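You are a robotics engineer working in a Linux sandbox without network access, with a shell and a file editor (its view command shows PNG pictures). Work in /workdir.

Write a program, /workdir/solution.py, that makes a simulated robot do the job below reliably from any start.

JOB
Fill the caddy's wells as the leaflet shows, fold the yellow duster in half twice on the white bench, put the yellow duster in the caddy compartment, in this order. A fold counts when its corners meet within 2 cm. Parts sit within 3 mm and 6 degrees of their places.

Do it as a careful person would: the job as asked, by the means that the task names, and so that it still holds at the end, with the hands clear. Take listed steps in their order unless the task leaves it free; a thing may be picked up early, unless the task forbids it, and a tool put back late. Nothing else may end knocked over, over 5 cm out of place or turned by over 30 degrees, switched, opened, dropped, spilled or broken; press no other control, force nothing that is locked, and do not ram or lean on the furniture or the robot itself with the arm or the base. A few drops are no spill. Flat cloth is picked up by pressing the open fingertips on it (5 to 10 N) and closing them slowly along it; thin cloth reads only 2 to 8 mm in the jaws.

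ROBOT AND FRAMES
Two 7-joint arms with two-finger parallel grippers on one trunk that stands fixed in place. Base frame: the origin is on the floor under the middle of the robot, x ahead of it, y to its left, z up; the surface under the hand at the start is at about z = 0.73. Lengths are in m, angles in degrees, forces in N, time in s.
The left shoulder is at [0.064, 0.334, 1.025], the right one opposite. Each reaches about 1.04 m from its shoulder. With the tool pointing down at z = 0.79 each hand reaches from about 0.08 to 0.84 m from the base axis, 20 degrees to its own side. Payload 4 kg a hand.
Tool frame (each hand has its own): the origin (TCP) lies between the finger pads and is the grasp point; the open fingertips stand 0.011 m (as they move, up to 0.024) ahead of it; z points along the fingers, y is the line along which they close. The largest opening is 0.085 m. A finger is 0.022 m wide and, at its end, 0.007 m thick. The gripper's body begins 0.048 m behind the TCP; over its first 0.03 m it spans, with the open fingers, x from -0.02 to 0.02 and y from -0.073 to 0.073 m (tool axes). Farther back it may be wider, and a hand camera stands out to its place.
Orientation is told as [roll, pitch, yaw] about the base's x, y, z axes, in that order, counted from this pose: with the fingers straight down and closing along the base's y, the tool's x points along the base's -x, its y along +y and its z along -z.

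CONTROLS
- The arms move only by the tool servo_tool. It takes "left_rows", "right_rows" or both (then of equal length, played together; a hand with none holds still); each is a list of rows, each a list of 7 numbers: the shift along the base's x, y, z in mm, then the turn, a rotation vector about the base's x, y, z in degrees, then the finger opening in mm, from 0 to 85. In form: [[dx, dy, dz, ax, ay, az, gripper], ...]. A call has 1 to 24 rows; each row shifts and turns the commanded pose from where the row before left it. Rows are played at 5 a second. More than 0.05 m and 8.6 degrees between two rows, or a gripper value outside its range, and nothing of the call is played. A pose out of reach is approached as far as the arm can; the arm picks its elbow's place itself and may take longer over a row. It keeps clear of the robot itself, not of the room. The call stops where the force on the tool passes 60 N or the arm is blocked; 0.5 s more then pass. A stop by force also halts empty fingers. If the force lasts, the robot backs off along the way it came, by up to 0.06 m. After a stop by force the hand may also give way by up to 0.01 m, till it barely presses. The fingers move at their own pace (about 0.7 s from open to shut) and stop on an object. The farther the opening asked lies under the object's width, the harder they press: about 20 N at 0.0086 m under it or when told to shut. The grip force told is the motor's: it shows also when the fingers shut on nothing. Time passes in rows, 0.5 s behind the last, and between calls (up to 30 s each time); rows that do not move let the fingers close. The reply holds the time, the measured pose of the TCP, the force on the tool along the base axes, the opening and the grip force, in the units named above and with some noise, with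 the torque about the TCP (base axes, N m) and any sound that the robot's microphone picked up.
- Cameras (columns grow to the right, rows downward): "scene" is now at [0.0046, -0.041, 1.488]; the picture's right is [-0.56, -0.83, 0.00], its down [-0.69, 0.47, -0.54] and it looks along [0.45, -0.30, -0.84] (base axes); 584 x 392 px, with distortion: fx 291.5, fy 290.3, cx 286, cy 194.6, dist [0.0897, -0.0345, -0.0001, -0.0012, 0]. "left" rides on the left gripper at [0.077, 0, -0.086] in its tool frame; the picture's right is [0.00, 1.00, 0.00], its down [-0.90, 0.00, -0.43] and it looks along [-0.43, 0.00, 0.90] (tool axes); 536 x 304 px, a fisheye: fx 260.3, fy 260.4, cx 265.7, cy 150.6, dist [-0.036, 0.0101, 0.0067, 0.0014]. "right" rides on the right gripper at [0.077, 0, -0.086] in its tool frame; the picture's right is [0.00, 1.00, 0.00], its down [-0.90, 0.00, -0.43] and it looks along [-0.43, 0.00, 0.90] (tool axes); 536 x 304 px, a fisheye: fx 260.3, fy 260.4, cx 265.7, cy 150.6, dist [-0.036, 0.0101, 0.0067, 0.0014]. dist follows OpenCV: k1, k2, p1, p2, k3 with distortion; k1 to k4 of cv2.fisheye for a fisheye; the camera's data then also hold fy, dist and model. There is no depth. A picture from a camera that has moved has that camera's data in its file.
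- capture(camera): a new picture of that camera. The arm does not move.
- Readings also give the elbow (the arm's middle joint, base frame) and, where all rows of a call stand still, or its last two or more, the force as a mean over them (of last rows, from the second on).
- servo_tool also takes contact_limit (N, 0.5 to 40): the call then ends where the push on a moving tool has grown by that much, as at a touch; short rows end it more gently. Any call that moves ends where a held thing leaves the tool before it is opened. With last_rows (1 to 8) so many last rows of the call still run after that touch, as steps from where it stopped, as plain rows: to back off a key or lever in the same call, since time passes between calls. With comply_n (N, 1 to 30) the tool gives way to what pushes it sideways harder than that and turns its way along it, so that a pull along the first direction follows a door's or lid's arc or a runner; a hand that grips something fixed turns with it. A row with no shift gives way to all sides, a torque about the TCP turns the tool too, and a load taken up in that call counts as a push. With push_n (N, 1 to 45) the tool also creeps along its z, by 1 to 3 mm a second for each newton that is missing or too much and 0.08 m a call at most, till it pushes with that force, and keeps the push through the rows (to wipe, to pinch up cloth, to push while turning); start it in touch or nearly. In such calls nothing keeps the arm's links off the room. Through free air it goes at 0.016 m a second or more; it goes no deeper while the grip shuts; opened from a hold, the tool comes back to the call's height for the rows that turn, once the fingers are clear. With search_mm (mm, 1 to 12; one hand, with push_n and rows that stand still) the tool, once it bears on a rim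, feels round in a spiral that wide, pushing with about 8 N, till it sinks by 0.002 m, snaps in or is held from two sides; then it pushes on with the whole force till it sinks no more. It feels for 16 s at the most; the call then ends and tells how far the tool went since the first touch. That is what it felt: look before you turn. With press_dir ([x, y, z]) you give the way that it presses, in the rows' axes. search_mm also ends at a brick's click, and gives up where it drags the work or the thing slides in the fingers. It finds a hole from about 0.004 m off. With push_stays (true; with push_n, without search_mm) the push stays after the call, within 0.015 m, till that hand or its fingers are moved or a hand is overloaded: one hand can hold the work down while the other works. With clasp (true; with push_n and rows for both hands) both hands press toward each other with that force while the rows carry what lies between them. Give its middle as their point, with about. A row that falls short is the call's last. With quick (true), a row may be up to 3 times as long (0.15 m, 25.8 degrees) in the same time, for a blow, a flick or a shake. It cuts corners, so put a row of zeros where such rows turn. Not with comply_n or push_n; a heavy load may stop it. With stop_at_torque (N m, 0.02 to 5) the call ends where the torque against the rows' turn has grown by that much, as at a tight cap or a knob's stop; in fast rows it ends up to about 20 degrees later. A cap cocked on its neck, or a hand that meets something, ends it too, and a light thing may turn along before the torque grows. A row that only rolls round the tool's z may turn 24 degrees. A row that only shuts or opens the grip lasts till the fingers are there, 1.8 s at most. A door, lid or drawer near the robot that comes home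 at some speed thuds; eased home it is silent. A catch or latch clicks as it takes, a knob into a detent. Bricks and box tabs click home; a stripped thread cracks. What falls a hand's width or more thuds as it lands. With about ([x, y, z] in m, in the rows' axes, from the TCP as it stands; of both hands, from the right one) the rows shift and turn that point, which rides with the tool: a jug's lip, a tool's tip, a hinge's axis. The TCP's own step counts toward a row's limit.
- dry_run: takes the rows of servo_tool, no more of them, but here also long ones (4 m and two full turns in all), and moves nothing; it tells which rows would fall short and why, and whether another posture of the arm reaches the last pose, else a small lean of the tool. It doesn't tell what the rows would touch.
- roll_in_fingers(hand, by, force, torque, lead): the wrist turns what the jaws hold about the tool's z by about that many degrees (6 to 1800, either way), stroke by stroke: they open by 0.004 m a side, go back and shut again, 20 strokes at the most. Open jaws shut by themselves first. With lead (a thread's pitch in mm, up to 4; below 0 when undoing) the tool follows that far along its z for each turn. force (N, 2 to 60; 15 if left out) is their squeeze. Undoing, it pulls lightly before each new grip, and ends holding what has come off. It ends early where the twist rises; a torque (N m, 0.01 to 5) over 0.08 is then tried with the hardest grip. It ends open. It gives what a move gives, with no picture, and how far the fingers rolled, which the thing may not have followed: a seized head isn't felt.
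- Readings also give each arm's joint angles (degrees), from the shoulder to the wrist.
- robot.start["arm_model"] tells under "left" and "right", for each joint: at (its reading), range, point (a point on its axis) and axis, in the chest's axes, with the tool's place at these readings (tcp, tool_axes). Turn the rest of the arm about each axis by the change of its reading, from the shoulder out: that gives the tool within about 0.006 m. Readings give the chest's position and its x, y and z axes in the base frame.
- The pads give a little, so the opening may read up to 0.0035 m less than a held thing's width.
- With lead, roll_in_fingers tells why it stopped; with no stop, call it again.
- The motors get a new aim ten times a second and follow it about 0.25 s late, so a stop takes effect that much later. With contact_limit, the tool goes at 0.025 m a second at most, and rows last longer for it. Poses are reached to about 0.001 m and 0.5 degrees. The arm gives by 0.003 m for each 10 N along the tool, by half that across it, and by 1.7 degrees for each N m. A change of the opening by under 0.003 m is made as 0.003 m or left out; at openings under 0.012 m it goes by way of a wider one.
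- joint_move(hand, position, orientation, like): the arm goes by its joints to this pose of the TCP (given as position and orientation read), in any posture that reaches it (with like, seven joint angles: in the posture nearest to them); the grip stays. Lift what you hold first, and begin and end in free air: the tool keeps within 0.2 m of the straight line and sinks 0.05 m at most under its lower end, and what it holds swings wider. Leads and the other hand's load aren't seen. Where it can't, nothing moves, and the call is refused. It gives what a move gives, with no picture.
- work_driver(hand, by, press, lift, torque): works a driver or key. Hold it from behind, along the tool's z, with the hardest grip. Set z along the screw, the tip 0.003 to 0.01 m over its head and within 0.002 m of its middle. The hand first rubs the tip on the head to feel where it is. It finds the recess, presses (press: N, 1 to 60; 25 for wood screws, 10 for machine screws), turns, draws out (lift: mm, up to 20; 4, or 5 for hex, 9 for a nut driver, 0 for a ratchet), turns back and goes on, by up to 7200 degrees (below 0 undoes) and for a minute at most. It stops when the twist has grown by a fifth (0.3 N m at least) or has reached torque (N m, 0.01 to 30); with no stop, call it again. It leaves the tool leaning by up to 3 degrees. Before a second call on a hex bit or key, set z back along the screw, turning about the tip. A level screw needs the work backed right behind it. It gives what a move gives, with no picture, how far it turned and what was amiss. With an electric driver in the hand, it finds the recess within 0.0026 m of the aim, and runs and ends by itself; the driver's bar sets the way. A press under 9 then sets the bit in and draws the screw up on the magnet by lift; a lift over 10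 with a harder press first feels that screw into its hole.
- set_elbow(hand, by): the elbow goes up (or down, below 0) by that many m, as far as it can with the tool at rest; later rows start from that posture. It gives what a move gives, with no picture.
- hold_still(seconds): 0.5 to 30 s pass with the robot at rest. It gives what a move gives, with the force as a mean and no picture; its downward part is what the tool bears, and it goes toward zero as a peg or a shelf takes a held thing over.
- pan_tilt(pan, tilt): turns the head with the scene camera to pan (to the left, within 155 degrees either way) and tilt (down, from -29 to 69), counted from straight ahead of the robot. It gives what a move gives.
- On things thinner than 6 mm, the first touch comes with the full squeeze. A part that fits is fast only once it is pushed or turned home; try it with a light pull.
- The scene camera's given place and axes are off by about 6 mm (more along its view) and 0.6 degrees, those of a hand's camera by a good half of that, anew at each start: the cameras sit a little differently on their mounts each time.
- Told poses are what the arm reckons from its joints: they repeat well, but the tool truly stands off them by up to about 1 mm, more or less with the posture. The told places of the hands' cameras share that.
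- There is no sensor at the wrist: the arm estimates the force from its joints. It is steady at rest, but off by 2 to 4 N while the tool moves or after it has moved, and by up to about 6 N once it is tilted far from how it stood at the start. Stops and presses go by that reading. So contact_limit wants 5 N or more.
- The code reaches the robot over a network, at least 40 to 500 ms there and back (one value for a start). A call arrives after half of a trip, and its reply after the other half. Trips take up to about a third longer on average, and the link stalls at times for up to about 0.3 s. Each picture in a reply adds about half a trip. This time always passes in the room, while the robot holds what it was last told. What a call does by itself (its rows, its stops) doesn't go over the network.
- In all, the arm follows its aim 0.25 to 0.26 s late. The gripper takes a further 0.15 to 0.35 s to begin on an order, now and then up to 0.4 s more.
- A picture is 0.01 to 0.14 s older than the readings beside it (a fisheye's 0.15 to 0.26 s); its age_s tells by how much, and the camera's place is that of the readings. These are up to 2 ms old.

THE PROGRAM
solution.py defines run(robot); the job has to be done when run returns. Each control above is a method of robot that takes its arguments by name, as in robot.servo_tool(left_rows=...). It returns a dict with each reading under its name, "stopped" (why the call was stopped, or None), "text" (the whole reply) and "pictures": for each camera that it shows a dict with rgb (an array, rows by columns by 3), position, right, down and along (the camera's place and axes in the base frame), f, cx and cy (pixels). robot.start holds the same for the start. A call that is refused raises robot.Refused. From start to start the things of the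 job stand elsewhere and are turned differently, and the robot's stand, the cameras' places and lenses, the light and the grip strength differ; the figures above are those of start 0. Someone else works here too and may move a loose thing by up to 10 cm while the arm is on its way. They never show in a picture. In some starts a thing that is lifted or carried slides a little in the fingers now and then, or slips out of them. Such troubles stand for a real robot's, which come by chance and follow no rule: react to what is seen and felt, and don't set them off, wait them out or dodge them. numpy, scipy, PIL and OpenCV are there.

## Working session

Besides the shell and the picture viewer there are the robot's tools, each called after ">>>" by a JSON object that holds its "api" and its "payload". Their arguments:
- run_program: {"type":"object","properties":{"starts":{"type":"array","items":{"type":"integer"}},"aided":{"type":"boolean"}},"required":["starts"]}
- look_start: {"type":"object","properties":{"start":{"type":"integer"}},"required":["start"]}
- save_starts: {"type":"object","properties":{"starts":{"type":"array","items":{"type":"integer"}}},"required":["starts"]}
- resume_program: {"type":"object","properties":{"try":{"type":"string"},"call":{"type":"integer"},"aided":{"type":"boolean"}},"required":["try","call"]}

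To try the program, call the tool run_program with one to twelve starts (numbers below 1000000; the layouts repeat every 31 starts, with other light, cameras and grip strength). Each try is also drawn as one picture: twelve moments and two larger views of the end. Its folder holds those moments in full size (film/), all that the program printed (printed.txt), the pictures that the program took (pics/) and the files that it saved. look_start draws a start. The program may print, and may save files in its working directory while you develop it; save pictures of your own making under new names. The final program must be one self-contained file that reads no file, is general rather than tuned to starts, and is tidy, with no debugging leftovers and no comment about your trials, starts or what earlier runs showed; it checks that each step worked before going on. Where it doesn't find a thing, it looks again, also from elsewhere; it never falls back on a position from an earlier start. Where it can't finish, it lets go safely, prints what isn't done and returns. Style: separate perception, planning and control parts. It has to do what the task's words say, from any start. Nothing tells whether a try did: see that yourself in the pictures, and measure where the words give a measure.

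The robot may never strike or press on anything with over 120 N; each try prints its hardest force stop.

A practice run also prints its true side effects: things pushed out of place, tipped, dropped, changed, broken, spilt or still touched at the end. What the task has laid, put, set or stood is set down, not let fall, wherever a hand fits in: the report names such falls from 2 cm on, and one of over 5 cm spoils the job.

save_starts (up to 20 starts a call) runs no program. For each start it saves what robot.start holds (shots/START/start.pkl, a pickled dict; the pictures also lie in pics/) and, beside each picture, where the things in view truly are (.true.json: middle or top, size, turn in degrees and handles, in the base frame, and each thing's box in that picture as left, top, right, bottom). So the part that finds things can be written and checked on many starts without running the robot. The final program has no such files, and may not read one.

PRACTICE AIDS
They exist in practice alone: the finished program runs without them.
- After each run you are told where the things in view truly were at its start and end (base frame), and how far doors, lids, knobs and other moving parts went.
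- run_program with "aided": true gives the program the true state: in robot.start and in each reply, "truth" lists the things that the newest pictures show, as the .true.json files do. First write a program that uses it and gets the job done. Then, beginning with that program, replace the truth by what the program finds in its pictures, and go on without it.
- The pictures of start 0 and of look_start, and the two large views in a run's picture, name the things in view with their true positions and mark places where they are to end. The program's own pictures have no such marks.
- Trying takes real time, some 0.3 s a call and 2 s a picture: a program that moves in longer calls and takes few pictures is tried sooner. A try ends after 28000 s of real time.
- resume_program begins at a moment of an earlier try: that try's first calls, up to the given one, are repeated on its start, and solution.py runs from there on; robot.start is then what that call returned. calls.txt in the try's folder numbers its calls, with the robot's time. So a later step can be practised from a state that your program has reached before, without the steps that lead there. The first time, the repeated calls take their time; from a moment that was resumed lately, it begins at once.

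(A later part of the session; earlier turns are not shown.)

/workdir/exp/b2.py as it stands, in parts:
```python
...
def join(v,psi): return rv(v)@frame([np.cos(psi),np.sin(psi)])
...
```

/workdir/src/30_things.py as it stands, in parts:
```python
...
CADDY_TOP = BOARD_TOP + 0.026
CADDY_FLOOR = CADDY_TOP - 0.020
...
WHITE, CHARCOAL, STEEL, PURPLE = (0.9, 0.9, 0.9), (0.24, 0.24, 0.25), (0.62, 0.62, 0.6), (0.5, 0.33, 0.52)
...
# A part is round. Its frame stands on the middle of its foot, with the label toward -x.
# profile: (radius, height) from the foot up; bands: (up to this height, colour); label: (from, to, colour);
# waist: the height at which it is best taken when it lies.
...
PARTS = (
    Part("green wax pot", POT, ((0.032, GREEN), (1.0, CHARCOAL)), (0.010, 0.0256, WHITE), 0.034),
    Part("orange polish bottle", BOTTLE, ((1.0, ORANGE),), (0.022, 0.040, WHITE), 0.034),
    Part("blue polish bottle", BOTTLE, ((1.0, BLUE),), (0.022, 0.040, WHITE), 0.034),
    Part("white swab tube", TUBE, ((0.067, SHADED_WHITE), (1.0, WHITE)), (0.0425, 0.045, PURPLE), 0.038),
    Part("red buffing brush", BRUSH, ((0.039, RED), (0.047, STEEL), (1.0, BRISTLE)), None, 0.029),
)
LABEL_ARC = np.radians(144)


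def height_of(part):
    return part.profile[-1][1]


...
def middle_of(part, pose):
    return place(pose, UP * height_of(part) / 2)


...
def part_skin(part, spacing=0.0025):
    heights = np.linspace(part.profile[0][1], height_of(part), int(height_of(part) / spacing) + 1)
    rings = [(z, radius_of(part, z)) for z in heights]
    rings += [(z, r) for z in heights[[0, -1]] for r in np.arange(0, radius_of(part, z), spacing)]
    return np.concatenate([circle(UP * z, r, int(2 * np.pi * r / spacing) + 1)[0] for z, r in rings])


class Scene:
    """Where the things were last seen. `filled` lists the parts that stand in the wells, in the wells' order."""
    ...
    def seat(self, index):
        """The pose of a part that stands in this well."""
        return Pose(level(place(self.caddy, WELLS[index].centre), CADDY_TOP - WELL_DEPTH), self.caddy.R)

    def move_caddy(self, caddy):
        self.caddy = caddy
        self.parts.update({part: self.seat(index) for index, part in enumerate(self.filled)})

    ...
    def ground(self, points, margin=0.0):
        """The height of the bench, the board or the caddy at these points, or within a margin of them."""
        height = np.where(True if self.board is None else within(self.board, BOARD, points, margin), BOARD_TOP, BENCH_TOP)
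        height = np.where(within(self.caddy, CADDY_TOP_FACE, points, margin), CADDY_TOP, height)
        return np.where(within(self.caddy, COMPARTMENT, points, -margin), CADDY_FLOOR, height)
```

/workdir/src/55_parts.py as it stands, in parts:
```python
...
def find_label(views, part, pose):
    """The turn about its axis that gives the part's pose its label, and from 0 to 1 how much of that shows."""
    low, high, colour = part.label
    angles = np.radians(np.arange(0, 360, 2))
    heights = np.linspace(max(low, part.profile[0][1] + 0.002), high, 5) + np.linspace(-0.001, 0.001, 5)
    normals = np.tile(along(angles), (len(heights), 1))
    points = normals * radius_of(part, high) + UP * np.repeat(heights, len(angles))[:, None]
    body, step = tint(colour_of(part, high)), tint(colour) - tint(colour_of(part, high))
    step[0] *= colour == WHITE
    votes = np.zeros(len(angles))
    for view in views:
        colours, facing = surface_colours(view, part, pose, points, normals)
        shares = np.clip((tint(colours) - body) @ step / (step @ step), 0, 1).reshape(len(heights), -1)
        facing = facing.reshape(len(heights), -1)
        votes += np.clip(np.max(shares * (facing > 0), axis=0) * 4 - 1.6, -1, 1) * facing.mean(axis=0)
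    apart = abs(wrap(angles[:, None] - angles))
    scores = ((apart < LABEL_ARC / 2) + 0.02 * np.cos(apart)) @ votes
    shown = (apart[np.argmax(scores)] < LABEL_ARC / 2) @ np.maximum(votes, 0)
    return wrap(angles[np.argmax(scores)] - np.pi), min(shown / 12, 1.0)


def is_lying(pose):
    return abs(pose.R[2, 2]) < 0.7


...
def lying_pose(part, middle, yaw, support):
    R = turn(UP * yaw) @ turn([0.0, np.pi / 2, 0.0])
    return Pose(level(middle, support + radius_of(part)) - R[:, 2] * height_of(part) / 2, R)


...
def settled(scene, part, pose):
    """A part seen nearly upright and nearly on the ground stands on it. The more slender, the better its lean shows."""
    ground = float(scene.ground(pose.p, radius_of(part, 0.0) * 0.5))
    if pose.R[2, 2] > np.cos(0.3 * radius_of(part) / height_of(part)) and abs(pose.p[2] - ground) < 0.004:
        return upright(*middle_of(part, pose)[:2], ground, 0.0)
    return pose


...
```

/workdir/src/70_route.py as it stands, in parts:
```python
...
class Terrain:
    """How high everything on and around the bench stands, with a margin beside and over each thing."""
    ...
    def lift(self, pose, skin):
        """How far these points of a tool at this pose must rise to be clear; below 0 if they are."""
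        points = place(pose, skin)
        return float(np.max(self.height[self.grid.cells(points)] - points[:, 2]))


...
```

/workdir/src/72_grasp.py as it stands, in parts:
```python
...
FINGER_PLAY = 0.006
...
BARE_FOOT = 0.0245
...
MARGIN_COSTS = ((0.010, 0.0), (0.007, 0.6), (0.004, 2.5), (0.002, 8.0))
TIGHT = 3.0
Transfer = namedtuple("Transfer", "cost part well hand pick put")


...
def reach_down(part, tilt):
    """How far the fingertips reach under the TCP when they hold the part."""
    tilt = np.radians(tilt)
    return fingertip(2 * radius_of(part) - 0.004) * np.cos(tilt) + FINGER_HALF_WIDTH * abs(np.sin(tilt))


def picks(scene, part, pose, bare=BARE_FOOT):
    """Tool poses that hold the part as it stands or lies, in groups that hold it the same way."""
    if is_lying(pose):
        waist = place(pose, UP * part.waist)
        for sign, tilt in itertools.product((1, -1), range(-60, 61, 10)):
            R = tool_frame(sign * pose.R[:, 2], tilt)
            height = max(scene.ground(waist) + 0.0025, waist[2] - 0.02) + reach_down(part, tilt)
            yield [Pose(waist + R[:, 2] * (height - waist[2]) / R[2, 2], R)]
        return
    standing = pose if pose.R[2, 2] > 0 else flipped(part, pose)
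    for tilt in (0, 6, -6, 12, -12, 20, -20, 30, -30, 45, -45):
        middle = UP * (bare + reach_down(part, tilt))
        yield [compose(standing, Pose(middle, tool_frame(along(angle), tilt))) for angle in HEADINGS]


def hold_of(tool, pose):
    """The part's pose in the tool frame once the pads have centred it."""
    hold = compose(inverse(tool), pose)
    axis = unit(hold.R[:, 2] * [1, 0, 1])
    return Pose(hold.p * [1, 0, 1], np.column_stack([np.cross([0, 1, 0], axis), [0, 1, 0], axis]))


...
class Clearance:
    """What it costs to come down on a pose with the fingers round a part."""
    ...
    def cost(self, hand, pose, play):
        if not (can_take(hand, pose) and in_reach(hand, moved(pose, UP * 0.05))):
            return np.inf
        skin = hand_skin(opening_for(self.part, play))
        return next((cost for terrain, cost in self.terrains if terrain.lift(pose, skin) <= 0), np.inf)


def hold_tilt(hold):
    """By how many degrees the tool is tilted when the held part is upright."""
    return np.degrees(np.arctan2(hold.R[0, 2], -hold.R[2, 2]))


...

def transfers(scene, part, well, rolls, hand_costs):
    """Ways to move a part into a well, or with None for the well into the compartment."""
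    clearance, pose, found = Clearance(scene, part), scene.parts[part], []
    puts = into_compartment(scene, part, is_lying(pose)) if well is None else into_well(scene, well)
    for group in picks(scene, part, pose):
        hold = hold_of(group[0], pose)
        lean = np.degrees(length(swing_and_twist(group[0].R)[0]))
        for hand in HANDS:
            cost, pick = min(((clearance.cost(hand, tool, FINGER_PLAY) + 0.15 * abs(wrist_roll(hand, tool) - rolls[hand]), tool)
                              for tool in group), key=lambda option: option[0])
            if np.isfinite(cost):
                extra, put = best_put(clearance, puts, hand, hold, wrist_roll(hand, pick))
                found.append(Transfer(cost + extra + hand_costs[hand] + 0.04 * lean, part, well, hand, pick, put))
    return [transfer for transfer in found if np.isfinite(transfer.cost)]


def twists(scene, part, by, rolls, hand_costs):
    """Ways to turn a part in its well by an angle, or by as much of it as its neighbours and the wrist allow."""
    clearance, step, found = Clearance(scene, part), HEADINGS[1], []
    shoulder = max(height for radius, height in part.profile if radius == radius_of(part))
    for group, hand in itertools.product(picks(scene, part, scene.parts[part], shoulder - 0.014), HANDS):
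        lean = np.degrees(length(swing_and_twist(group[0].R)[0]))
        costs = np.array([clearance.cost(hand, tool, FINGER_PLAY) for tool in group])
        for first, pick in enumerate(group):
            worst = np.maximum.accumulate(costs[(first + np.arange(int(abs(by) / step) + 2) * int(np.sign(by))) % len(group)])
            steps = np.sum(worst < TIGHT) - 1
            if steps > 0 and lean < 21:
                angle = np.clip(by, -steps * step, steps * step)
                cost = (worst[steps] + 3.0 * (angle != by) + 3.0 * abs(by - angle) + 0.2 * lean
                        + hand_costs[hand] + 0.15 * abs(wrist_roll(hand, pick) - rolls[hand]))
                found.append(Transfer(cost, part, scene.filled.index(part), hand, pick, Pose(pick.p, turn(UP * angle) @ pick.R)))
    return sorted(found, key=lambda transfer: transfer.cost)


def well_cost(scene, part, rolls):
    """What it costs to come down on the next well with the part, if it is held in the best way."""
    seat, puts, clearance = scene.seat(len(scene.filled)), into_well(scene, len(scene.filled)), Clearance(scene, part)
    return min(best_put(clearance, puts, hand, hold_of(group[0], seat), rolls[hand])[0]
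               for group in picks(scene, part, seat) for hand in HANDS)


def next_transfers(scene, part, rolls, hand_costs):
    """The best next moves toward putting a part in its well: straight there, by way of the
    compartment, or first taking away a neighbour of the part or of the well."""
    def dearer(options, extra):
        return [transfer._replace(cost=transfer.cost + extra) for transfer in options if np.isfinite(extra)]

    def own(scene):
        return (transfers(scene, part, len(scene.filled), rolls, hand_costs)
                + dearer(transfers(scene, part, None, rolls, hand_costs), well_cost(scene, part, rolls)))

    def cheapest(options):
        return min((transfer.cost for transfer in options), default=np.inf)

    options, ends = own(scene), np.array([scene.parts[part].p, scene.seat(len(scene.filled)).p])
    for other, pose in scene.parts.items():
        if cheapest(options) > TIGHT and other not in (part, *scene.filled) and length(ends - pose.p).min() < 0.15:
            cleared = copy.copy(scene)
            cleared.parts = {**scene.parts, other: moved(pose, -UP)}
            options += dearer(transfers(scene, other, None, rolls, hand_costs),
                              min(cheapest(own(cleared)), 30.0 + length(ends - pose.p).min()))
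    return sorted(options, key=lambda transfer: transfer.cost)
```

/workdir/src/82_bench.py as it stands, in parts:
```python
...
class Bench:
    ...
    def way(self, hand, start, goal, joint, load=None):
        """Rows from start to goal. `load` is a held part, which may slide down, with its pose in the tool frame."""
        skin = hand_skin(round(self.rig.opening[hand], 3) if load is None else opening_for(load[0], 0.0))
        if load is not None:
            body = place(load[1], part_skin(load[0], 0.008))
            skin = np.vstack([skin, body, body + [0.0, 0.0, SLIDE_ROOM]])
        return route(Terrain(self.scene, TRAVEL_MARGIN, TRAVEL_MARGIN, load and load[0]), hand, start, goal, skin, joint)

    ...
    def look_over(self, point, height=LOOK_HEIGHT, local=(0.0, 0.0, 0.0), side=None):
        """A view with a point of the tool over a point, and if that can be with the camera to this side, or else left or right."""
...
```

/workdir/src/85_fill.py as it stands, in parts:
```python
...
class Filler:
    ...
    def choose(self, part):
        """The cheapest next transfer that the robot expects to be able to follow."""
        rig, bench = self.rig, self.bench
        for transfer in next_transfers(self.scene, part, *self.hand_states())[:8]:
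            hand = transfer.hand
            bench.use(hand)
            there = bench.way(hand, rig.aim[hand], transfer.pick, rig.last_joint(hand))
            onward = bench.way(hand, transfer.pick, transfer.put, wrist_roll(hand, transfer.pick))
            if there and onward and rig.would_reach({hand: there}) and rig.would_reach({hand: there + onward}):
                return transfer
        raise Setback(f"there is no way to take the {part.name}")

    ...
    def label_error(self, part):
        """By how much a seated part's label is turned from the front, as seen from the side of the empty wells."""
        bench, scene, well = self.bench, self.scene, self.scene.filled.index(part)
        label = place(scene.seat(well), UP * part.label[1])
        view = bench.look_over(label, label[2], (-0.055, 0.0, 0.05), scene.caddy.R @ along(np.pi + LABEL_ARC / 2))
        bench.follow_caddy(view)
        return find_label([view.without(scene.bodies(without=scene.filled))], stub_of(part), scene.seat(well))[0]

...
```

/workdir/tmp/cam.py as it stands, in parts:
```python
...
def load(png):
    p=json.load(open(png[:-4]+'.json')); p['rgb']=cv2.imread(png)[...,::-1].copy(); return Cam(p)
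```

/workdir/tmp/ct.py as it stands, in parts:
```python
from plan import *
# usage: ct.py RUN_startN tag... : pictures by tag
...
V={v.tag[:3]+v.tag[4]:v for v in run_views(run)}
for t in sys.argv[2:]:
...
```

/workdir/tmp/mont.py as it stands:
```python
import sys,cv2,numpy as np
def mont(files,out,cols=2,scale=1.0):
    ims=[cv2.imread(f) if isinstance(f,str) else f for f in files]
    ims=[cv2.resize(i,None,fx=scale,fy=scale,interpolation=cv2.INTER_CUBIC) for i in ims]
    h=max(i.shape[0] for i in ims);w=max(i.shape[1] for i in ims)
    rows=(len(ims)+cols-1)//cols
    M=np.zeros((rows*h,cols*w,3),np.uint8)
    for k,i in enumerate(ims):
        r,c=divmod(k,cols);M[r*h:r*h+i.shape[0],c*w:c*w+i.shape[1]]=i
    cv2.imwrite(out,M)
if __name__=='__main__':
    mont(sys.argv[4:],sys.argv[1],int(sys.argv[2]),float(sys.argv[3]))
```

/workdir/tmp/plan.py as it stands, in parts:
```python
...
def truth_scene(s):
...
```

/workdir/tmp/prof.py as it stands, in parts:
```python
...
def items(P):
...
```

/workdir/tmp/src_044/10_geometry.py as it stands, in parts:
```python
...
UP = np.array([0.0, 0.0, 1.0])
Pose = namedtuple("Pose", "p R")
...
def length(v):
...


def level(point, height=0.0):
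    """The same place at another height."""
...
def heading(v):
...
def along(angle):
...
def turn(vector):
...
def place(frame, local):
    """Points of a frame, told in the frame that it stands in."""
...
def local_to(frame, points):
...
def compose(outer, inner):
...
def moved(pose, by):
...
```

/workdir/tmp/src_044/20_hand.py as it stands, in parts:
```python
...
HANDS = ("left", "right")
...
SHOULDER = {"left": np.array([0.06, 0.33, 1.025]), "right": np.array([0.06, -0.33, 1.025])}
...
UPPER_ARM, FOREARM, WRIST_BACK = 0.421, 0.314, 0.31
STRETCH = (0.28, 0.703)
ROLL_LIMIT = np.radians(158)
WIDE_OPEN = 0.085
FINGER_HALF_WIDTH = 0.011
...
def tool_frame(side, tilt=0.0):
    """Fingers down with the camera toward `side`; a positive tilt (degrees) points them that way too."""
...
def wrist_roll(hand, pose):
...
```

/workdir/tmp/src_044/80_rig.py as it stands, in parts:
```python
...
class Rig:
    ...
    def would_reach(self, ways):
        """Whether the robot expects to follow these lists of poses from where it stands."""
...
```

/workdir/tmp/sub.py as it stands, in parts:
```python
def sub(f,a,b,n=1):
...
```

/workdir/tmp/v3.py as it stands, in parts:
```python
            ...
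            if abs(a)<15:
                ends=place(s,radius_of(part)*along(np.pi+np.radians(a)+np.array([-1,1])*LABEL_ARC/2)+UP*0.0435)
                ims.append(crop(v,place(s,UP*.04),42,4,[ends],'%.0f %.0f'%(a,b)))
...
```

View /workdir/tmp/a.png

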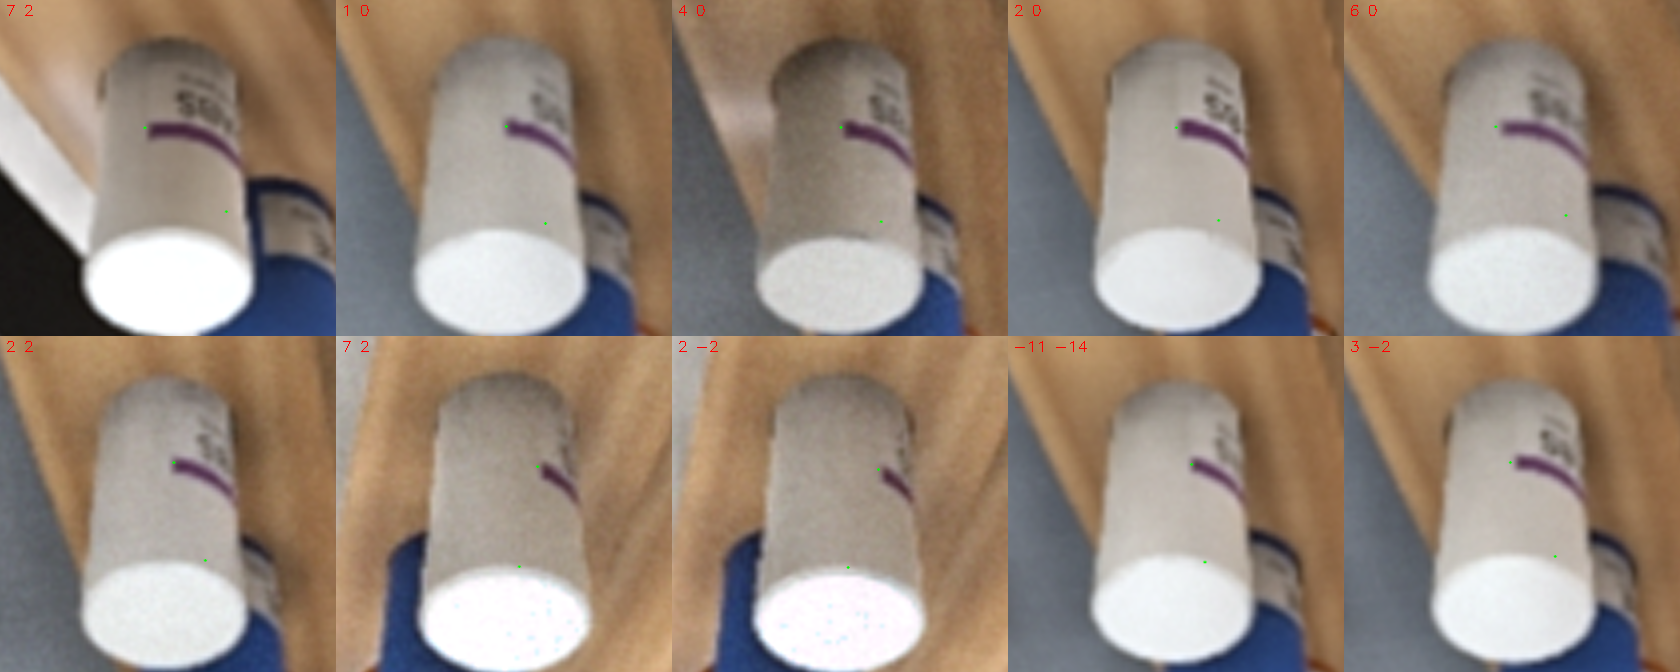

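```bash
cd /workdir && cat > tmp/e.py <<'E'
from sub import *
sub('30_things.py','label: (from, to, colour);','label: (from, to, colour, degrees round);')
sub('30_things.py','(0.010, 0.0256, WHITE)','(0.010, 0.0256, WHITE, 144)')
sub('30_things.py','(0.022, 0.040, WHITE)','(0.022, 0.040, WHITE, 145)',0)
sub('30_things.py','(0.0425, 0.045, PURPLE)','(0.0425, 0.045, PURPLE, 138)')
sub('30_things.py',')\nLABEL_ARC = np.radians(144)\n',')\n')
sub('55_parts.py','low, high, colour = part.label','low, high, colour, arc = part.label')
sub('55_parts.py','''    scores = ((apart < LABEL_ARC / 2) + 0.02 * np.cos(apart)) @ votes
    shown = (apart[np.argmax(scores)] < LABEL_ARC / 2) @ np.maximum(votes, 0)
''','''    covered = apart < np.radians(arc / 2)
    scores = (covered + 0.02 * np.cos(apart)) @ votes
    shown = covered[np.argmax(scores)] @ np.maximum(votes, 0)
''')
sub('85_fill.py','''        view = bench.look_over(label, label[2], (-0.055, 0.0, 0.05), scene.caddy.R @ along(np.pi + LABEL_ARC / 2))
''','''        its_end = scene.caddy.R @ along(np.pi + np.radians(part.label[3] / 2))
        view = bench.look_over(label, label[2], (-0.055, 0.0, 0.05), its_end)
''')
E
PYTHONPATH=tmp python3 tmp/e.py; sed -i 's/LABEL_ARC/2.4/' tmp/v3.py; python3 tmp/v3.py; cat tmp/plan.py; grep -v REL runs/045_start440/log.txt | cut -c1-330 | tail -22
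```

```text
green wax pot -0.6 1.5 
orange polish bottle -1.1 1.7 
blue polish bottle -0.5 1.7 
white swab tube -1.1 1.9 [(-130, -98), (-51, -112), (-32, -38), (-22, -26), (-20, -24), (-11, -10), (0, 0), (1, 2), (2, 2), (2, 4), (2, 0), (2, 0), (3, 0), (4, 2), (5, 6), (6, 2), (7, 4), (7, 4), (50, 50), (53, 54), (53, 50), (58, 58), (62, 84), (74, 94), (85, 96), (129, 132)]
from dev import *
import time
SC=pickle.load(open('tmp/sc23.pkl','rb'))
def truth_scene(s):
    T=tab.truth(s); B=tframe(T['white bench']); t=T.get('polishing kit leaflet'); L=moved(tframe(t,.73),-tframe(t).R[:,0]*.0945) if t else Pose(place(B,[.095,.03,0]),B.R)
    sc=Scene(B,tframe(T['wooden caddy'],CADDY_TOP),L); t=T.get('polishing project board'); sc.board=tframe(t) if t else Pose(place(B,[-.095,.18,0]),B.R)
    for p in PARTS:
        t=T[p.name]; sc.parts[p]=Pose(*SC[s][4][p.name]) if t['tilt']>10 else upright(*t['centre'][:2],t['foot_top_z'][0],0)
    return sc
if __name__=='__main__':
  for s in (map(int,sys.argv[1:]) if sys.argv[1:] else range(31)):
    sc=truth_scene(s); rolls={h:0 for h in HANDS}; hc={h:0 for h in HANDS}; o=[]; t0=time.time()
    for k,p in enumerate(PARTS):
        for n in range(6):
            R=next_transfers(sc,p,rolls,hc)
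            if not R: o.append('NONE'); break
            t=R[0]; hold=hold_of(t.pick,sc.parts[t.part]); o.append('%s%s%s %.1f t%d/%d'%(t.part.name[0],'C' if t.well is None else 'W',t.hand[0],t.cost,round(np.degrees(np.arcsin(t.pick.R[2,0]))),round(hold_tilt(hold))))
            hc={h:1.5*(h!=t.hand) for h in HANDS}; rolls[t.hand]=wrist_roll(t.hand,t.put); sc.parts[t.part]=compose(t.put,hold)
            if t.well is not None: break
        sc.filled.append(p); sc.parts[p]=sc.seat(k)
    print(s,' | '.join(o),round(time.time()-t0,1))
 274.0 SIGHT 0.46 [ 0.9707 -0.5927 -0.2995] 0.1 0.0 0.0288
 274.0 STOP 187 servo_tool stopped in row 11 (right hand): the force on the tool changed by as much as was asked; the commanded pose now 
 283.6 SHORT 192 [('right', array([0.3357, 0.0562, 0.8286]), array([0.3348, 0.0561, 0.8578]), array([ 95.,  44.,  19., 134., -57., -38., 175.]))] time: 283.6 left_position: [0.3845, 0.3877, 0.9998] left_orientation: [0.2, 0.3, 109.9] left_ft_force: [0.4, -1.1, 0.8] left_mean force: [0.49, -1.09, 0.8] left_torque: [0.14, -0.02, -
 285.9 DRY 195 right hand would fall short: row 3, 4, 5, 6, 7, 8, 9, 10 (row 3: the arm would meet the robot's body; short by 0.007 m and 6.0 degrees; another posture of the arm reaches the last pose)
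 285.9 UNWIND (-221 230) [ 95.  44.  19. 134. -57. -38. 175.]
 288.2 SHORT 197 [('right', array([0.3357, 0.0562, 0.8287]), array([0.3357, 0.0562, 0.96  ]), array([ 95.,  44.,  19., 134., -57., -38., 175.]))] time: 288.2 left_position: [0.3846, 0.3877, 0.9998] left_orientation: [0.2, 0.3, 109.9] left_ft_force: [0.5, -1.1, 0.8] left_mean force: [0.51, -1.1, 0.81] left_torque: [0.14, -0.01, -
 288.2 REARRANGE [ 95.  44.  19. 134. -57. -38. 175.]
 288.2 REFUSED it found no way there; nothing moved
 290.5 REARRANGED [ 95.  44.  19. 134. -57. -38. 175.] 
 293.4 SHORT 202 [('right', array([0.3376, 0.0578, 0.8495]), array([0.3471, 0.0601, 0.92  ]), array([104.,  38.,  42., 129., -58.,  -9., 172.]))] time: 293.4 left_position: [0.3846, 0.3878, 0.9998] left_orientation: [0.2, 0.3, 109.9] left_ft_force: [0.4, -1.2, 0.7] left_mean force: [0.46, -1.19, 0.77] left_torque: [0.15, -0.02, 
 293.4 SETBACK the right hand did not get there: the arm fell short
 295.4 SHORT 204 [('right', array([0.3376, 0.0578, 0.8495]), array([0.3376, 0.0578, 0.9145]), array([104.,  38.,  42., 129., -58.,  -9., 172.]))] time: 295.4 left_position: [0.3845, 0.3877, 0.9998] left_orientation: [0.2, 0.3, 109.9] left_ft_force: [0.5, -1.3, 0.8] left_mean force: [0.47, -1.21, 0.75] left_torque: [0.15, 0.0, -0
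 295.4 DRY 205 right hand would fall short: row 3, 4, 5, 6, 7, 8, 9, 10 (row 3: the arm would meet the robot's body; short by 0.01 m and 8.0 degrees; another posture of the arm reaches the last pose)
 295.4 UNWIND (-219 230) [104.  38.  42. 129. -58.  -9. 172.]
 297.8 SHORT 207 [('right', array([0.3375, 0.0578, 0.8555]), array([0.3376, 0.0578, 0.96  ]), array([106.,  38.,  45., 129., -59.,  -7., 173.]))] time: 297.8 left_position: [0.3846, 0.3877, 0.9998] left_orientation: [0.2, 0.3, 109.9] left_ft_force: [0.2, -1.2, 0.7] left_mean force: [0.2, -1.24, 0.61] left_torque: [0.13, -0.03, -
 297.8 REARRANGE [106.  38.  45. 129. -59.  -7. 173.]
 297.8 REFUSED it found no way there; nothing moved
 300.1 REARRANGED [106.  37.  45. 129. -59.  -7. 173.] 
 302.2 SHORT 212 [('right', array([0.3375, 0.0578, 0.8555]), array([0.3115, 0.0954, 0.92  ]), array([106.,  37.,  45., 129., -59.,  -7., 173.]))] time: 302.2 left_position: [0.3846, 0.3877, 0.9998] left_orientation: [0.2, 0.3, 109.9] left_ft_force: [0.2, -1.2, 0.6] left_mean force: [0.18, -1.22, 0.64] left_torque: [0.13, -0.04, 
 302.2 SETBACK the right hand did not get there: the arm fell short
 302.2 EXC  self.search([], [last + 0.05 * left, last - 0.05 * left, last - 0.06 * ahead]) |     ~~~~~~~~~~~^^^^^^^^^^^^^^^^^^^^^^^^^^^^^^^^^^^^^^^^^^^^^^^^^^^^^^^^^^^^^^^^^^^ |   File "solution.py", line 1983, in search |     views.append(self.look_over(stops.pop(0))) |                  ~~~~~~~~~~~~~~^^^^^^^^^^^^^^ |   File "so
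 310.4 END cpu 20
```

```bash
cd /workdir && grep -h "robot's body\|itself" runs/*/log.txt runs/*/printed.txt 2>/dev/null | cut -c1-170 | sort | uniq | wc -l; grep -l "robot's body" runs/*/log.txt | tr '\n' ' '; cat > tmp/v4.py <<'E'
from dev import *
# wrist places in all saved hand views
W=[]
for f in glob.glob('runs/04[45]_*/v_*.pkl')+glob.glob('runs/03[47]_*/v_*.pkl'):
    if 'scene' in f: continue
    d=pickle.load(open(f,'rb')); t=Pose(*d['tool']); h='left' if 'left' in f else 'right'; w=t.p-WRIST_BACK*t.R[:,2]; s=1 if h=='left' else -1
    W.append((w[0],w[1]*s,w[2],np.degrees(heading(w-SHOULDER[h]))*s,length(level(w-SHOULDER[h])),f[5:],d['by'][1:3]))
for w in sorted(W,key=lambda w:np.hypot(w[0],max(w[1]-.3,0)))[:14]: print(np.round(w[:5],3),w[5:])
print()
for w in sorted(W,key=lambda w:w[3])[:14]: print(np.round(w[:5],3),w[5:])
E
python3 tmp/v4.py
```

```text
2
runs/045_start440/log.txt [  0.08   -0.034   1.006 -86.863   0.365] ('037_start130/v_135_left.pkl', ['check_put', 'carry_out'])
[  0.08   -0.034   0.963 -86.813   0.364] ('037_start130/v_128_left.pkl', ['carry_to', 'set_down'])
[  0.107   0.028   1.004 -81.069   0.306] ('045_start440/v_186_right.pkl', ['carry_to', 'set_down'])
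[  0.108   0.028   1.022 -80.958   0.306] ('045_start440/v_193_right.pkl', ['check_put', 'carry_out'])
[  0.162  -0.05    1.007 -74.922   0.394] ('044_start376/v_096_left.pkl', ['carry_to', 'set_down'])
[  0.162  -0.05    1.053 -74.922   0.394] ('044_start376/v_103_left.pkl', ['check_put', 'carry_out'])
[  0.196   0.065   1.02  -62.763   0.298] ('045_start450/v_313_right.pkl', ['check_put', 'carry_out'])
[  0.196   0.065   0.974 -62.772   0.298] ('045_start450/v_306_right.pkl', ['carry_to', 'set_down'])
[  0.196  -0.169   1.053 -74.691   0.517] ('034_start51/v_165_left.pkl', ['check_put', 'carry_out'])
[  0.197  -0.169   1.008 -74.66    0.517] ('034_start51/v_158_left.pkl', ['carry_to', 'set_down'])
[  0.207   0.091   1.02  -58.413   0.281] ('037_start130/v_386_right.pkl', ['stow', 'worked'])
[  0.211  -0.269   1.155 -75.874   0.618] ('045_start435/v_265_left.pkl', ['take', 'twist'])
[  0.22    0.072   1.012 -58.143   0.304] ('044_start396/v_376_right.pkl', ['stow', 'worked'])
[  0.221   0.099   0.969 -55.166   0.281] ('045_start450/v_265_left.pkl', ['carry_to', 'set_down'])

[  0.08   -0.034   1.006 -86.863   0.365] ('037_start130/v_135_left.pkl', ['check_put', 'carry_out'])
[  0.08   -0.034   0.963 -86.813   0.364] ('037_start130/v_128_left.pkl', ['carry_to', 'set_down'])
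[  0.107   0.028   1.004 -81.069   0.306] ('045_start440/v_186_right.pkl', ['carry_to', 'set_down'])
[  0.108   0.028   1.022 -80.958   0.306] ('045_start440/v_193_right.pkl', ['check_put', 'carry_out'])
[  0.211  -0.269   1.155 -75.874   0.618] ('045_start435/v_265_left.pkl', ['take', 'twist'])
[  0.162  -0.05    1.007 -74.922   0.394] ('044_start376/v_096_left.pkl', ['carry_to', 'set_down'])
[  0.162  -0.05    1.053 -74.922   0.394] ('044_start376/v_103_left.pkl', ['check_put', 'carry_out'])
[  0.196  -0.169   1.053 -74.691   0.517] ('034_start51/v_165_left.pkl', ['check_put', 'carry_out'])
[  0.197  -0.169   1.008 -74.66    0.517] ('034_start51/v_158_left.pkl', ['carry_to', 'set_down'])
[  0.257  -0.325   1.145 -73.288   0.684] ('045_start435/v_130_left.pkl', ['carry_to', 'insert'])
[  0.256  -0.322   1.165 -73.281   0.681] ('045_start435/v_179_left.pkl', ['take', 'twist'])
[  0.258  -0.323   1.167 -73.162   0.682] ('045_start435/v_138_left.pkl', ['carry_out', '_co2'])
[  0.258  -0.321   1.167 -73.102   0.68 ] ('037_start156/v_105_left.pkl', ['carry_out', '_co2'])
[  0.259  -0.324   1.165 -73.066   0.683] ('045_start435/v_163_left.pkl', ['take', 'twist'])
```

```bash
cd /workdir && cat > tmp/v5.py <<'E'
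from plan import *
b,c,l,bo,q=[Pose(*x) for x in pickle.load(open('tmp/s447.pkl','rb'))]
sc=Scene(b,c,l); sc.board=bo; sc.filled=list(PARTS[:4]); sc.move_caddy(c); p=PARTS[4]; sc.parts[p]=q
print('foot in caddy',local_to(c,q.p),'top',local_to(c,place(q,UP*.069)),q.R[:,2]@c.R, local_to(l,q.p))
C=Clearance(sc,p)
for waist in (0.008,0.014,0.02,0.029,0.04,0.05):
  for roll in (0,20,-20,40,-40):
    out=[]
    for sign,tilt in itertools.product((1,-1),range(-60,61,10)):
        w=place(q,UP*waist); R=turn(q.R[:,2]*np.radians(roll))@tool_frame(sign*q.R[:,2],tilt)
        for up in (0,0.006,0.012):
            t=Pose(w-R[:,2]*up,R)
            for h in HANDS:
                cst=C.cost(h,t,FINGER_PLAY)
                if np.isfinite(cst): out.append((h[0],sign,tilt,up,cst,round(hold_tilt(hold_of(t,q)))))
    print(waist,roll,sorted(out,key=lambda o:o[4])[:5])
E
python3 tmp/v5.py; T=red python3 tmp/ct.py 045_start447 278 283 286
```

```text
foot in caddy [ 0.1566  0.0112 -0.0176] top [0.1039 0.0182 0.0264] [-0.7637  0.1024  0.6374] [-0.0928  0.1766  0.0174]
0.008 0 [('l', -1, 0, 0.012, 0.6, -50), ('r', -1, 0, 0.012, 0.6, -50), ('l', 1, 0, 0.012, 8.0, 50)]
0.008 20 []
0.008 -20 []
0.008 40 []
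0.008 -40 []
0.014 0 [('l', -1, 0, 0.012, 0.0, -50), ('r', -1, 0, 0.012, 0.0, -50), ('l', 1, 10, 0.012, 0.6, 60), ('l', 1, 20, 0.012, 0.6, 70), ('l', 1, 30, 0.012, 0.6, 80)]
0.014 20 []
0.014 -20 []
0.014 40 []
0.014 -40 []
0.02 0 [('l', 1, 0, 0.012, 0.6, 50), ('l', -1, 0, 0.006, 0.6, -50), ('r', -1, 0, 0.006, 0.6, -50), ('l', -1, 0, 0.012, 0.6, -50), ('r', -1, 0, 0.012, 0.6, -50)]
0.02 20 [('l', -1, 0, 0.012, 0.6, -50), ('r', -1, 0, 0.012, 0.6, -50), ('l', 1, 0, 0.012, 2.5, 50), ('l', 1, 10, 0.012, 2.5, 60), ('l', -1, -10, 0.012, 2.5, -60)]
0.02 -20 []
0.02 40 []
0.02 -40 []
0.029 0 []
0.029 20 []
0.029 -20 []
0.029 40 []
0.029 -40 []
0.04 0 []
0.04 20 []
0.04 -20 []
0.04 40 []
0.04 -40 []
0.05 0 []
0.05 20 []
0.05 -20 []
0.05 40 []
0.05 -40 []
278 {'red buffing brush': ([0.524, 0.07, 0.77], 50, 79.0)} [0.5732 0.292  0.9192]
283 {'red buffing brush': ([0.524, 0.07, 0.77], 50, 79.0)} [0.6442 0.222  0.9229]
286 {'red buffing brush': ([0.524, 0.07, 0.77], 50, 79.0)} [0.5653 0.2148 0.919 ]
```

View /workdir/tmp/a.png

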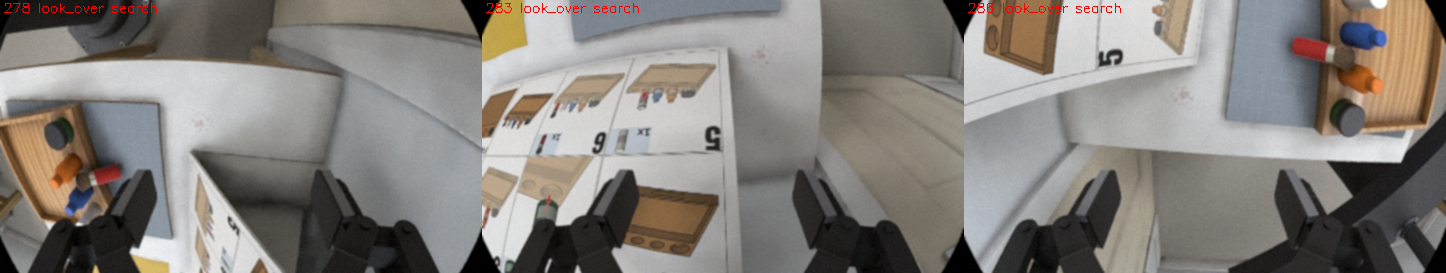

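```bash
cd /workdir && cat > tmp/e.py <<'E'
from sub import *
sub('20_hand.py','STRETCH = (0.28, 0.703)\n','STRETCH = (0.28, 0.703)\nCLEAR_OF_CHEST = 0.2\n')
sub('72_grasp.py','TIGHT = 3.0\n','TIGHT = 3.0\nOTHER_GRIPS = (-0.14, 0.14, -0.25)\n')
sub('72_grasp.py','''def picks(scene, part, pose, bare=BARE_FOOT):
    """Tool poses that hold the part as it stands or lies, in groups that hold it the same way."""
    if is_lying(pose):
        waist = place(pose, UP * part.waist)
''','''def picks(scene, part, pose, higher=0.0):
    """Tool poses that hold the part as it stands or lies, in groups that hold it the same way.

    `higher` moves the grip from its usual place toward the part's top.
    """
    if is_lying(pose):
        waist = place(pose, UP * (part.waist + higher))
''')
sub('72_grasp.py','middle = UP * (bare + reach_down(part, tilt))','middle = UP * (BARE_FOOT + higher + reach_down(part, tilt))')
sub('72_grasp.py','''        return next((cost for terrain, cost in self.terrains if terrain.lift(pose, skin) <= 0), np.inf)
''','''        cramped = 120 * max(CLEAR_OF_CHEST - place(pose, -UP * WRIST_BACK)[0], 0.0)
        return cramped + next((cost for terrain, cost in self.terrains if terrain.lift(pose, skin) <= 0), np.inf)
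''')
sub('72_grasp.py','def transfers(scene, part, well, rolls, hand_costs):','def transfers(scene, part, well, rolls, hand_costs, higher=0.0):')
sub('72_grasp.py','for group in picks(scene, part, pose):','for group in picks(scene, part, pose, higher):')
sub('72_grasp.py','scene.parts[part], shoulder - 0.014)','scene.parts[part], shoulder - 0.014 - BARE_FOOT)')
sub('72_grasp.py','''    def own(scene):
        return (transfers(scene, part, len(scene.filled), rolls, hand_costs)
                + dearer(transfers(scene, part, None, rolls, hand_costs), well_cost(scene, part, rolls)))
''','''    def own(scene, higher=0.0):
        return (transfers(scene, part, len(scene.filled), rolls, hand_costs, higher)
                + dearer(transfers(scene, part, None, rolls, hand_costs, higher), well_cost(scene, part, rolls)))
''')
sub('72_grasp.py','''    for other, pose in scene.parts.items():
        if cheapest(options) > TIGHT''','''    for share in OTHER_GRIPS:
        options = options or dearer(own(scene, share * height_of(part)), 8.0)
    for other, pose in scene.parts.items():
        if cheapest(options) > TIGHT''')
sub('85_fill.py','''            if there and onward and rig.would_reach({hand: there}) and rig.would_reach({hand: there + onward}):
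''','''            away = [moved(transfer.put, UP * 0.05)]
            if there and onward and rig.would_reach({hand: there}) and rig.would_reach({hand: there + onward + away}):
''')
E
PYTHONPATH=tmp python3 tmp/e.py; cat > tmp/v6.py <<'E'
from plan import *
import sys
rng=np.random.default_rng(int(sys.argv[1])); N=int(sys.argv[2]); bad=[]
def run_plan(sc,p):
    rolls={h:0 for h in HANDS}; hc={h:0 for h in HANDS}; o=[]
    for n in range(7):
        R=next_transfers(sc,p,rolls,hc)
        if not R: return o+['NONE']
        t=R[0]; hold=hold_of(t.pick,sc.parts[t.part]); o.append('%s%s%s %.0f t%d/%d'%(t.part.name[0],'C' if t.well is None else 'W',t.hand[0],t.cost,round(np.degrees(np.arcsin(t.pick.R[2,0]))),round(hold_tilt(hold))))
        hc={h:1.5*(h!=t.hand) for h in HANDS}; rolls[t.hand]=wrist_roll(t.hand,t.put); sc.parts[t.part]=settled(sc,t.part,compose(t.put,hold))
        if t.well is not None: return o
    return o+['LOOP']
def sample(rng):
  while True:
    s=int(rng.integers(31)); k=int(rng.integers(5)); sc=truth_scene(s); p=PARTS[k]; sc.filled=list(PARTS[:k]); sc.move_caddy(sc.caddy)
    a=sc.parts[p].p+(sc.seat(k).p-sc.parts[p].p)*rng.random()+level(rng.normal(0,0.035,3)); q=lying_pose(p,a,rng.random()*6.28,float(sc.ground(a)))
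    pts=place(q,part_skin(p,0.004)); T=Terrain(sc,0.0005,-0.001,p)
    if T.lift(Pose(np.zeros(3),np.eye(3)),pts)>0 or abs(local_to(sc.bench,pts)[:,:2]).max(0)[0]>.3 or abs(local_to(sc.bench,a)[1])>.35 or sc.ground(a)==CADDY_TOP: continue
    sc.parts[p]=q; return s,k,sc,p
if __name__=='__main__':
  for n in range(N):
    s,k,sc,p=sample(rng); q=sc.parts[p]; m=middle_of(p,q); T=[tuple(x) for x in (sc.bench,sc.caddy,sc.leaflet,sc.board)],{x.name:tuple(y) for x,y in sc.parts.items()},k
    o=run_plan(sc,p)
    if o[-1] in('NONE','LOOP'): bad.append(T)
    print(s,p.name[0],'caddy',np.round(local_to(sc.caddy,m)[:2]*1000),round(np.degrees(heading(q.R[:,2]@sc.caddy.R))),'leaf',np.round(local_to(sc.leaflet,m)[:2]*1000),' | '.join(o),flush=True)
  pickle.dump(bad,open(f'tmp/bad{sys.argv[1]}.pkl','wb'))
E
(python3 tmp/plan.py > tmp/plan_new.txt; python3 tmp/v6.py 1 40 > tmp/u6_a.txt) & python3 tmp/v6.py 2 60 > tmp/u6_b.txt; wait; diff <(sed 's/ [0-9.]*$//' tmp/plan_after.txt) <(sed 's/ [0-9.]*$//' tmp/plan_new.txt); cat tmp/u6_a.txt tmp/u6_b.txt | grep -c . ; cat tmp/u6_a.txt tmp/u6_b.txt | grep "NONE\|LOOP"
```

```text
100
13 b caddy [157.  98.] -83 leaf [-106.  263.] wCl 34 t0/0 | NONE
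28 b caddy [38. 14.] 99 leaf [-239.  106.] NONE
28 r caddy [153.  47.] 78 leaf [-206.   -9.] NONE
30 w caddy [193.  -4.] -159 leaf [-40. 146.] wCr 12 t20/-70 | wCr 11 t10/-80 | wCr 11 t10/-80 | wCr 11 t10/-80 | wCr 11 t10/-80 | wCr 11 t10/-80 | wCr 11 t10/-80 | LOOP
24 b caddy [-60.  90.] 19 leaf [-138.  235.] wCl 34 t0/0 | wCl 34 t0/0 | wCl 34 t0/0 | wCl 34 t0/0 | wCl 34 t0/0 | wCl 34 t0/0 | wCl 34 t0/0 | LOOP
19 r caddy [-149.  136.] 35 leaf [-72. -31.] rCl 14 t10/100 | rCl 11 t0/90 | rCl 11 t0/90 | rCl 11 t0/90 | rCl 11 t0/90 | rCl 11 t0/90 | rCl 11 t0/90 | LOOP
4 b caddy [  25. -153.] 175 leaf [-217.   30.] wCl 34 t0/0 | rCl 34 t0/0 | rCl 34 t0/0 | rCl 34 t0/0 | rCl 34 t0/0 | rCl 34 t0/0 | rCl 34 t0/0 | LOOP
24 w caddy [139.  46.] 83 leaf [-195.   39.] NONE
17 g caddy [244.  98.] 13 leaf [  7. 246.] rCl 34 t0/0 | oCl 34 t6/6 | NONE
29 o caddy [146.  11.] 100 leaf [-88. 159.] wCr 34 t0/0 | bCr 35 t12/12 | rCr 35 t12/12 | NONE
23 r caddy [41. 44.] -92 leaf [-191.  193.] NONE
26 w caddy [  24. -154.] 2 leaf [-208.   -4.] NONE
26 r caddy [142.  24.] -87 leaf [-90. 174.] NONE
4 r caddy [150. -42.] -85 leaf [-88. 136.] NONE
13 w caddy [138. -46.] -88 leaf [-105.  118.] NONE
```

```bash
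cd /workdir && cat > tmp/v7.py <<'E'
from v6 import *
E
sed -i 's/^rng=np.random.default_rng(int(sys.argv\[1\])); N=int(sys.argv\[2\]); bad=\[\]$//; s/^  for n in range(N):/  rng=np.random.default_rng(int(sys.argv[1])); N=int(sys.argv[2]); bad=[]\n  for n in range(N):/' tmp/v6.py; cp tmp/bad1.pkl tmp/badA.pkl; cp tmp/bad2.pkl tmp/badB.pkl; cat >> tmp/v7.py <<'E'
def load(T):
    b,c,l,bo=[Pose(*x) for x in T[0]]; sc=Scene(b,c,l); sc.board=bo; sc.filled=list(PARTS[:T[2]]); sc.parts={p:Pose(*T[1][p.name]) for p in PARTS}; return sc,PARTS[T[2]]
BAD=pickle.load(open('tmp/badA.pkl','rb'))+pickle.load(open('tmp/badB.pkl','rb'))
if __name__=='__main__':
  for k in (3,5):
    sc,p=load(BAD[k]); print(run_plan(sc,p)); q=sc.parts[p]; print('caddy',sc.caddy.p,np.degrees(heading(sc.caddy.R[:,0])),'in leaflet',local_to(sc.leaflet,sc.caddy.p),'at',local_to(sc.caddy,middle_of(p,q)),np.degrees(heading(q.R[:,2]@sc.caddy.R)))
    rolls={h:0 for h in HANDS}
    for spot in [(-0.025,0),(-0.025,0.04),(-0.025,-0.04)]:
      o=[]
      for a in range(0,360,20):
        sc.parts[p]=lying_pose(p,place(sc.caddy,[*spot,0]),heading(sc.caddy.R[:,0])+np.radians(a),CADDY_FLOOR)
        o.append(min([round(t.cost) for t in transfers(sc,p,None,rolls,rolls)],default=99))
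      print(spot,o)
E
python3 tmp/v7.py
```

```text
['wCr 12 t20/-70', 'wCr 11 t10/-80', 'wCr 11 t10/-80', 'wCr 11 t10/-80', 'wCr 11 t10/-80', 'wCr 11 t10/-80', 'wCr 11 t10/-80', 'LOOP']
caddy [ 0.359 -0.147  0.765] 0.0 in leaflet [-0.233  0.15   0.035] at [-0.025   0.     -0.0067] 160.00000000000003
(-0.025, 0) [9, 10, 9, 8, 7, 7, 7, 8, 11, 11, 11, 8, 8, 8, 8, 8, 8, 9]
(-0.025, 0.04) [9, 9, 9, 8, 7, 7, 8, 8, 11, 11, 11, 8, 8, 8, 7, 8, 9, 9]
(-0.025, -0.04) [9, 9, 9, 8, 7, 7, 7, 8, 11, 11, 11, 8, 8, 11, 8, 8, 8, 8]
['rCl 14 t10/100', 'rCl 11 t0/90', 'rCl 11 t0/90', 'rCl 11 t0/90', 'rCl 11 t0/90', 'rCl 11 t0/90', 'rCl 11 t0/90', 'LOOP']
caddy [ 0.511 -0.021  0.765] -123.00000000000001 in leaflet [-0.2456  0.0711  0.035 ] at [-0.025   0.04   -0.0064] 22.999999999999996
(-0.025, 0) [8, 11, 10, 8, 7, 8, 11, 8, 8, 8, 7, 7, 7, 7, 7, 7, 8, 8]
(-0.025, 0.04) [8, 11, 8, 8, 8, 8, 11, 11, 8, 8, 7, 7, 7, 7, 7, 8, 8, 11]
(-0.025, -0.04) [8, 11, 11, 8, 7, 8, 8, 8, 8, 8, 7, 7, 7, 7, 7, 7, 8, 8]
```

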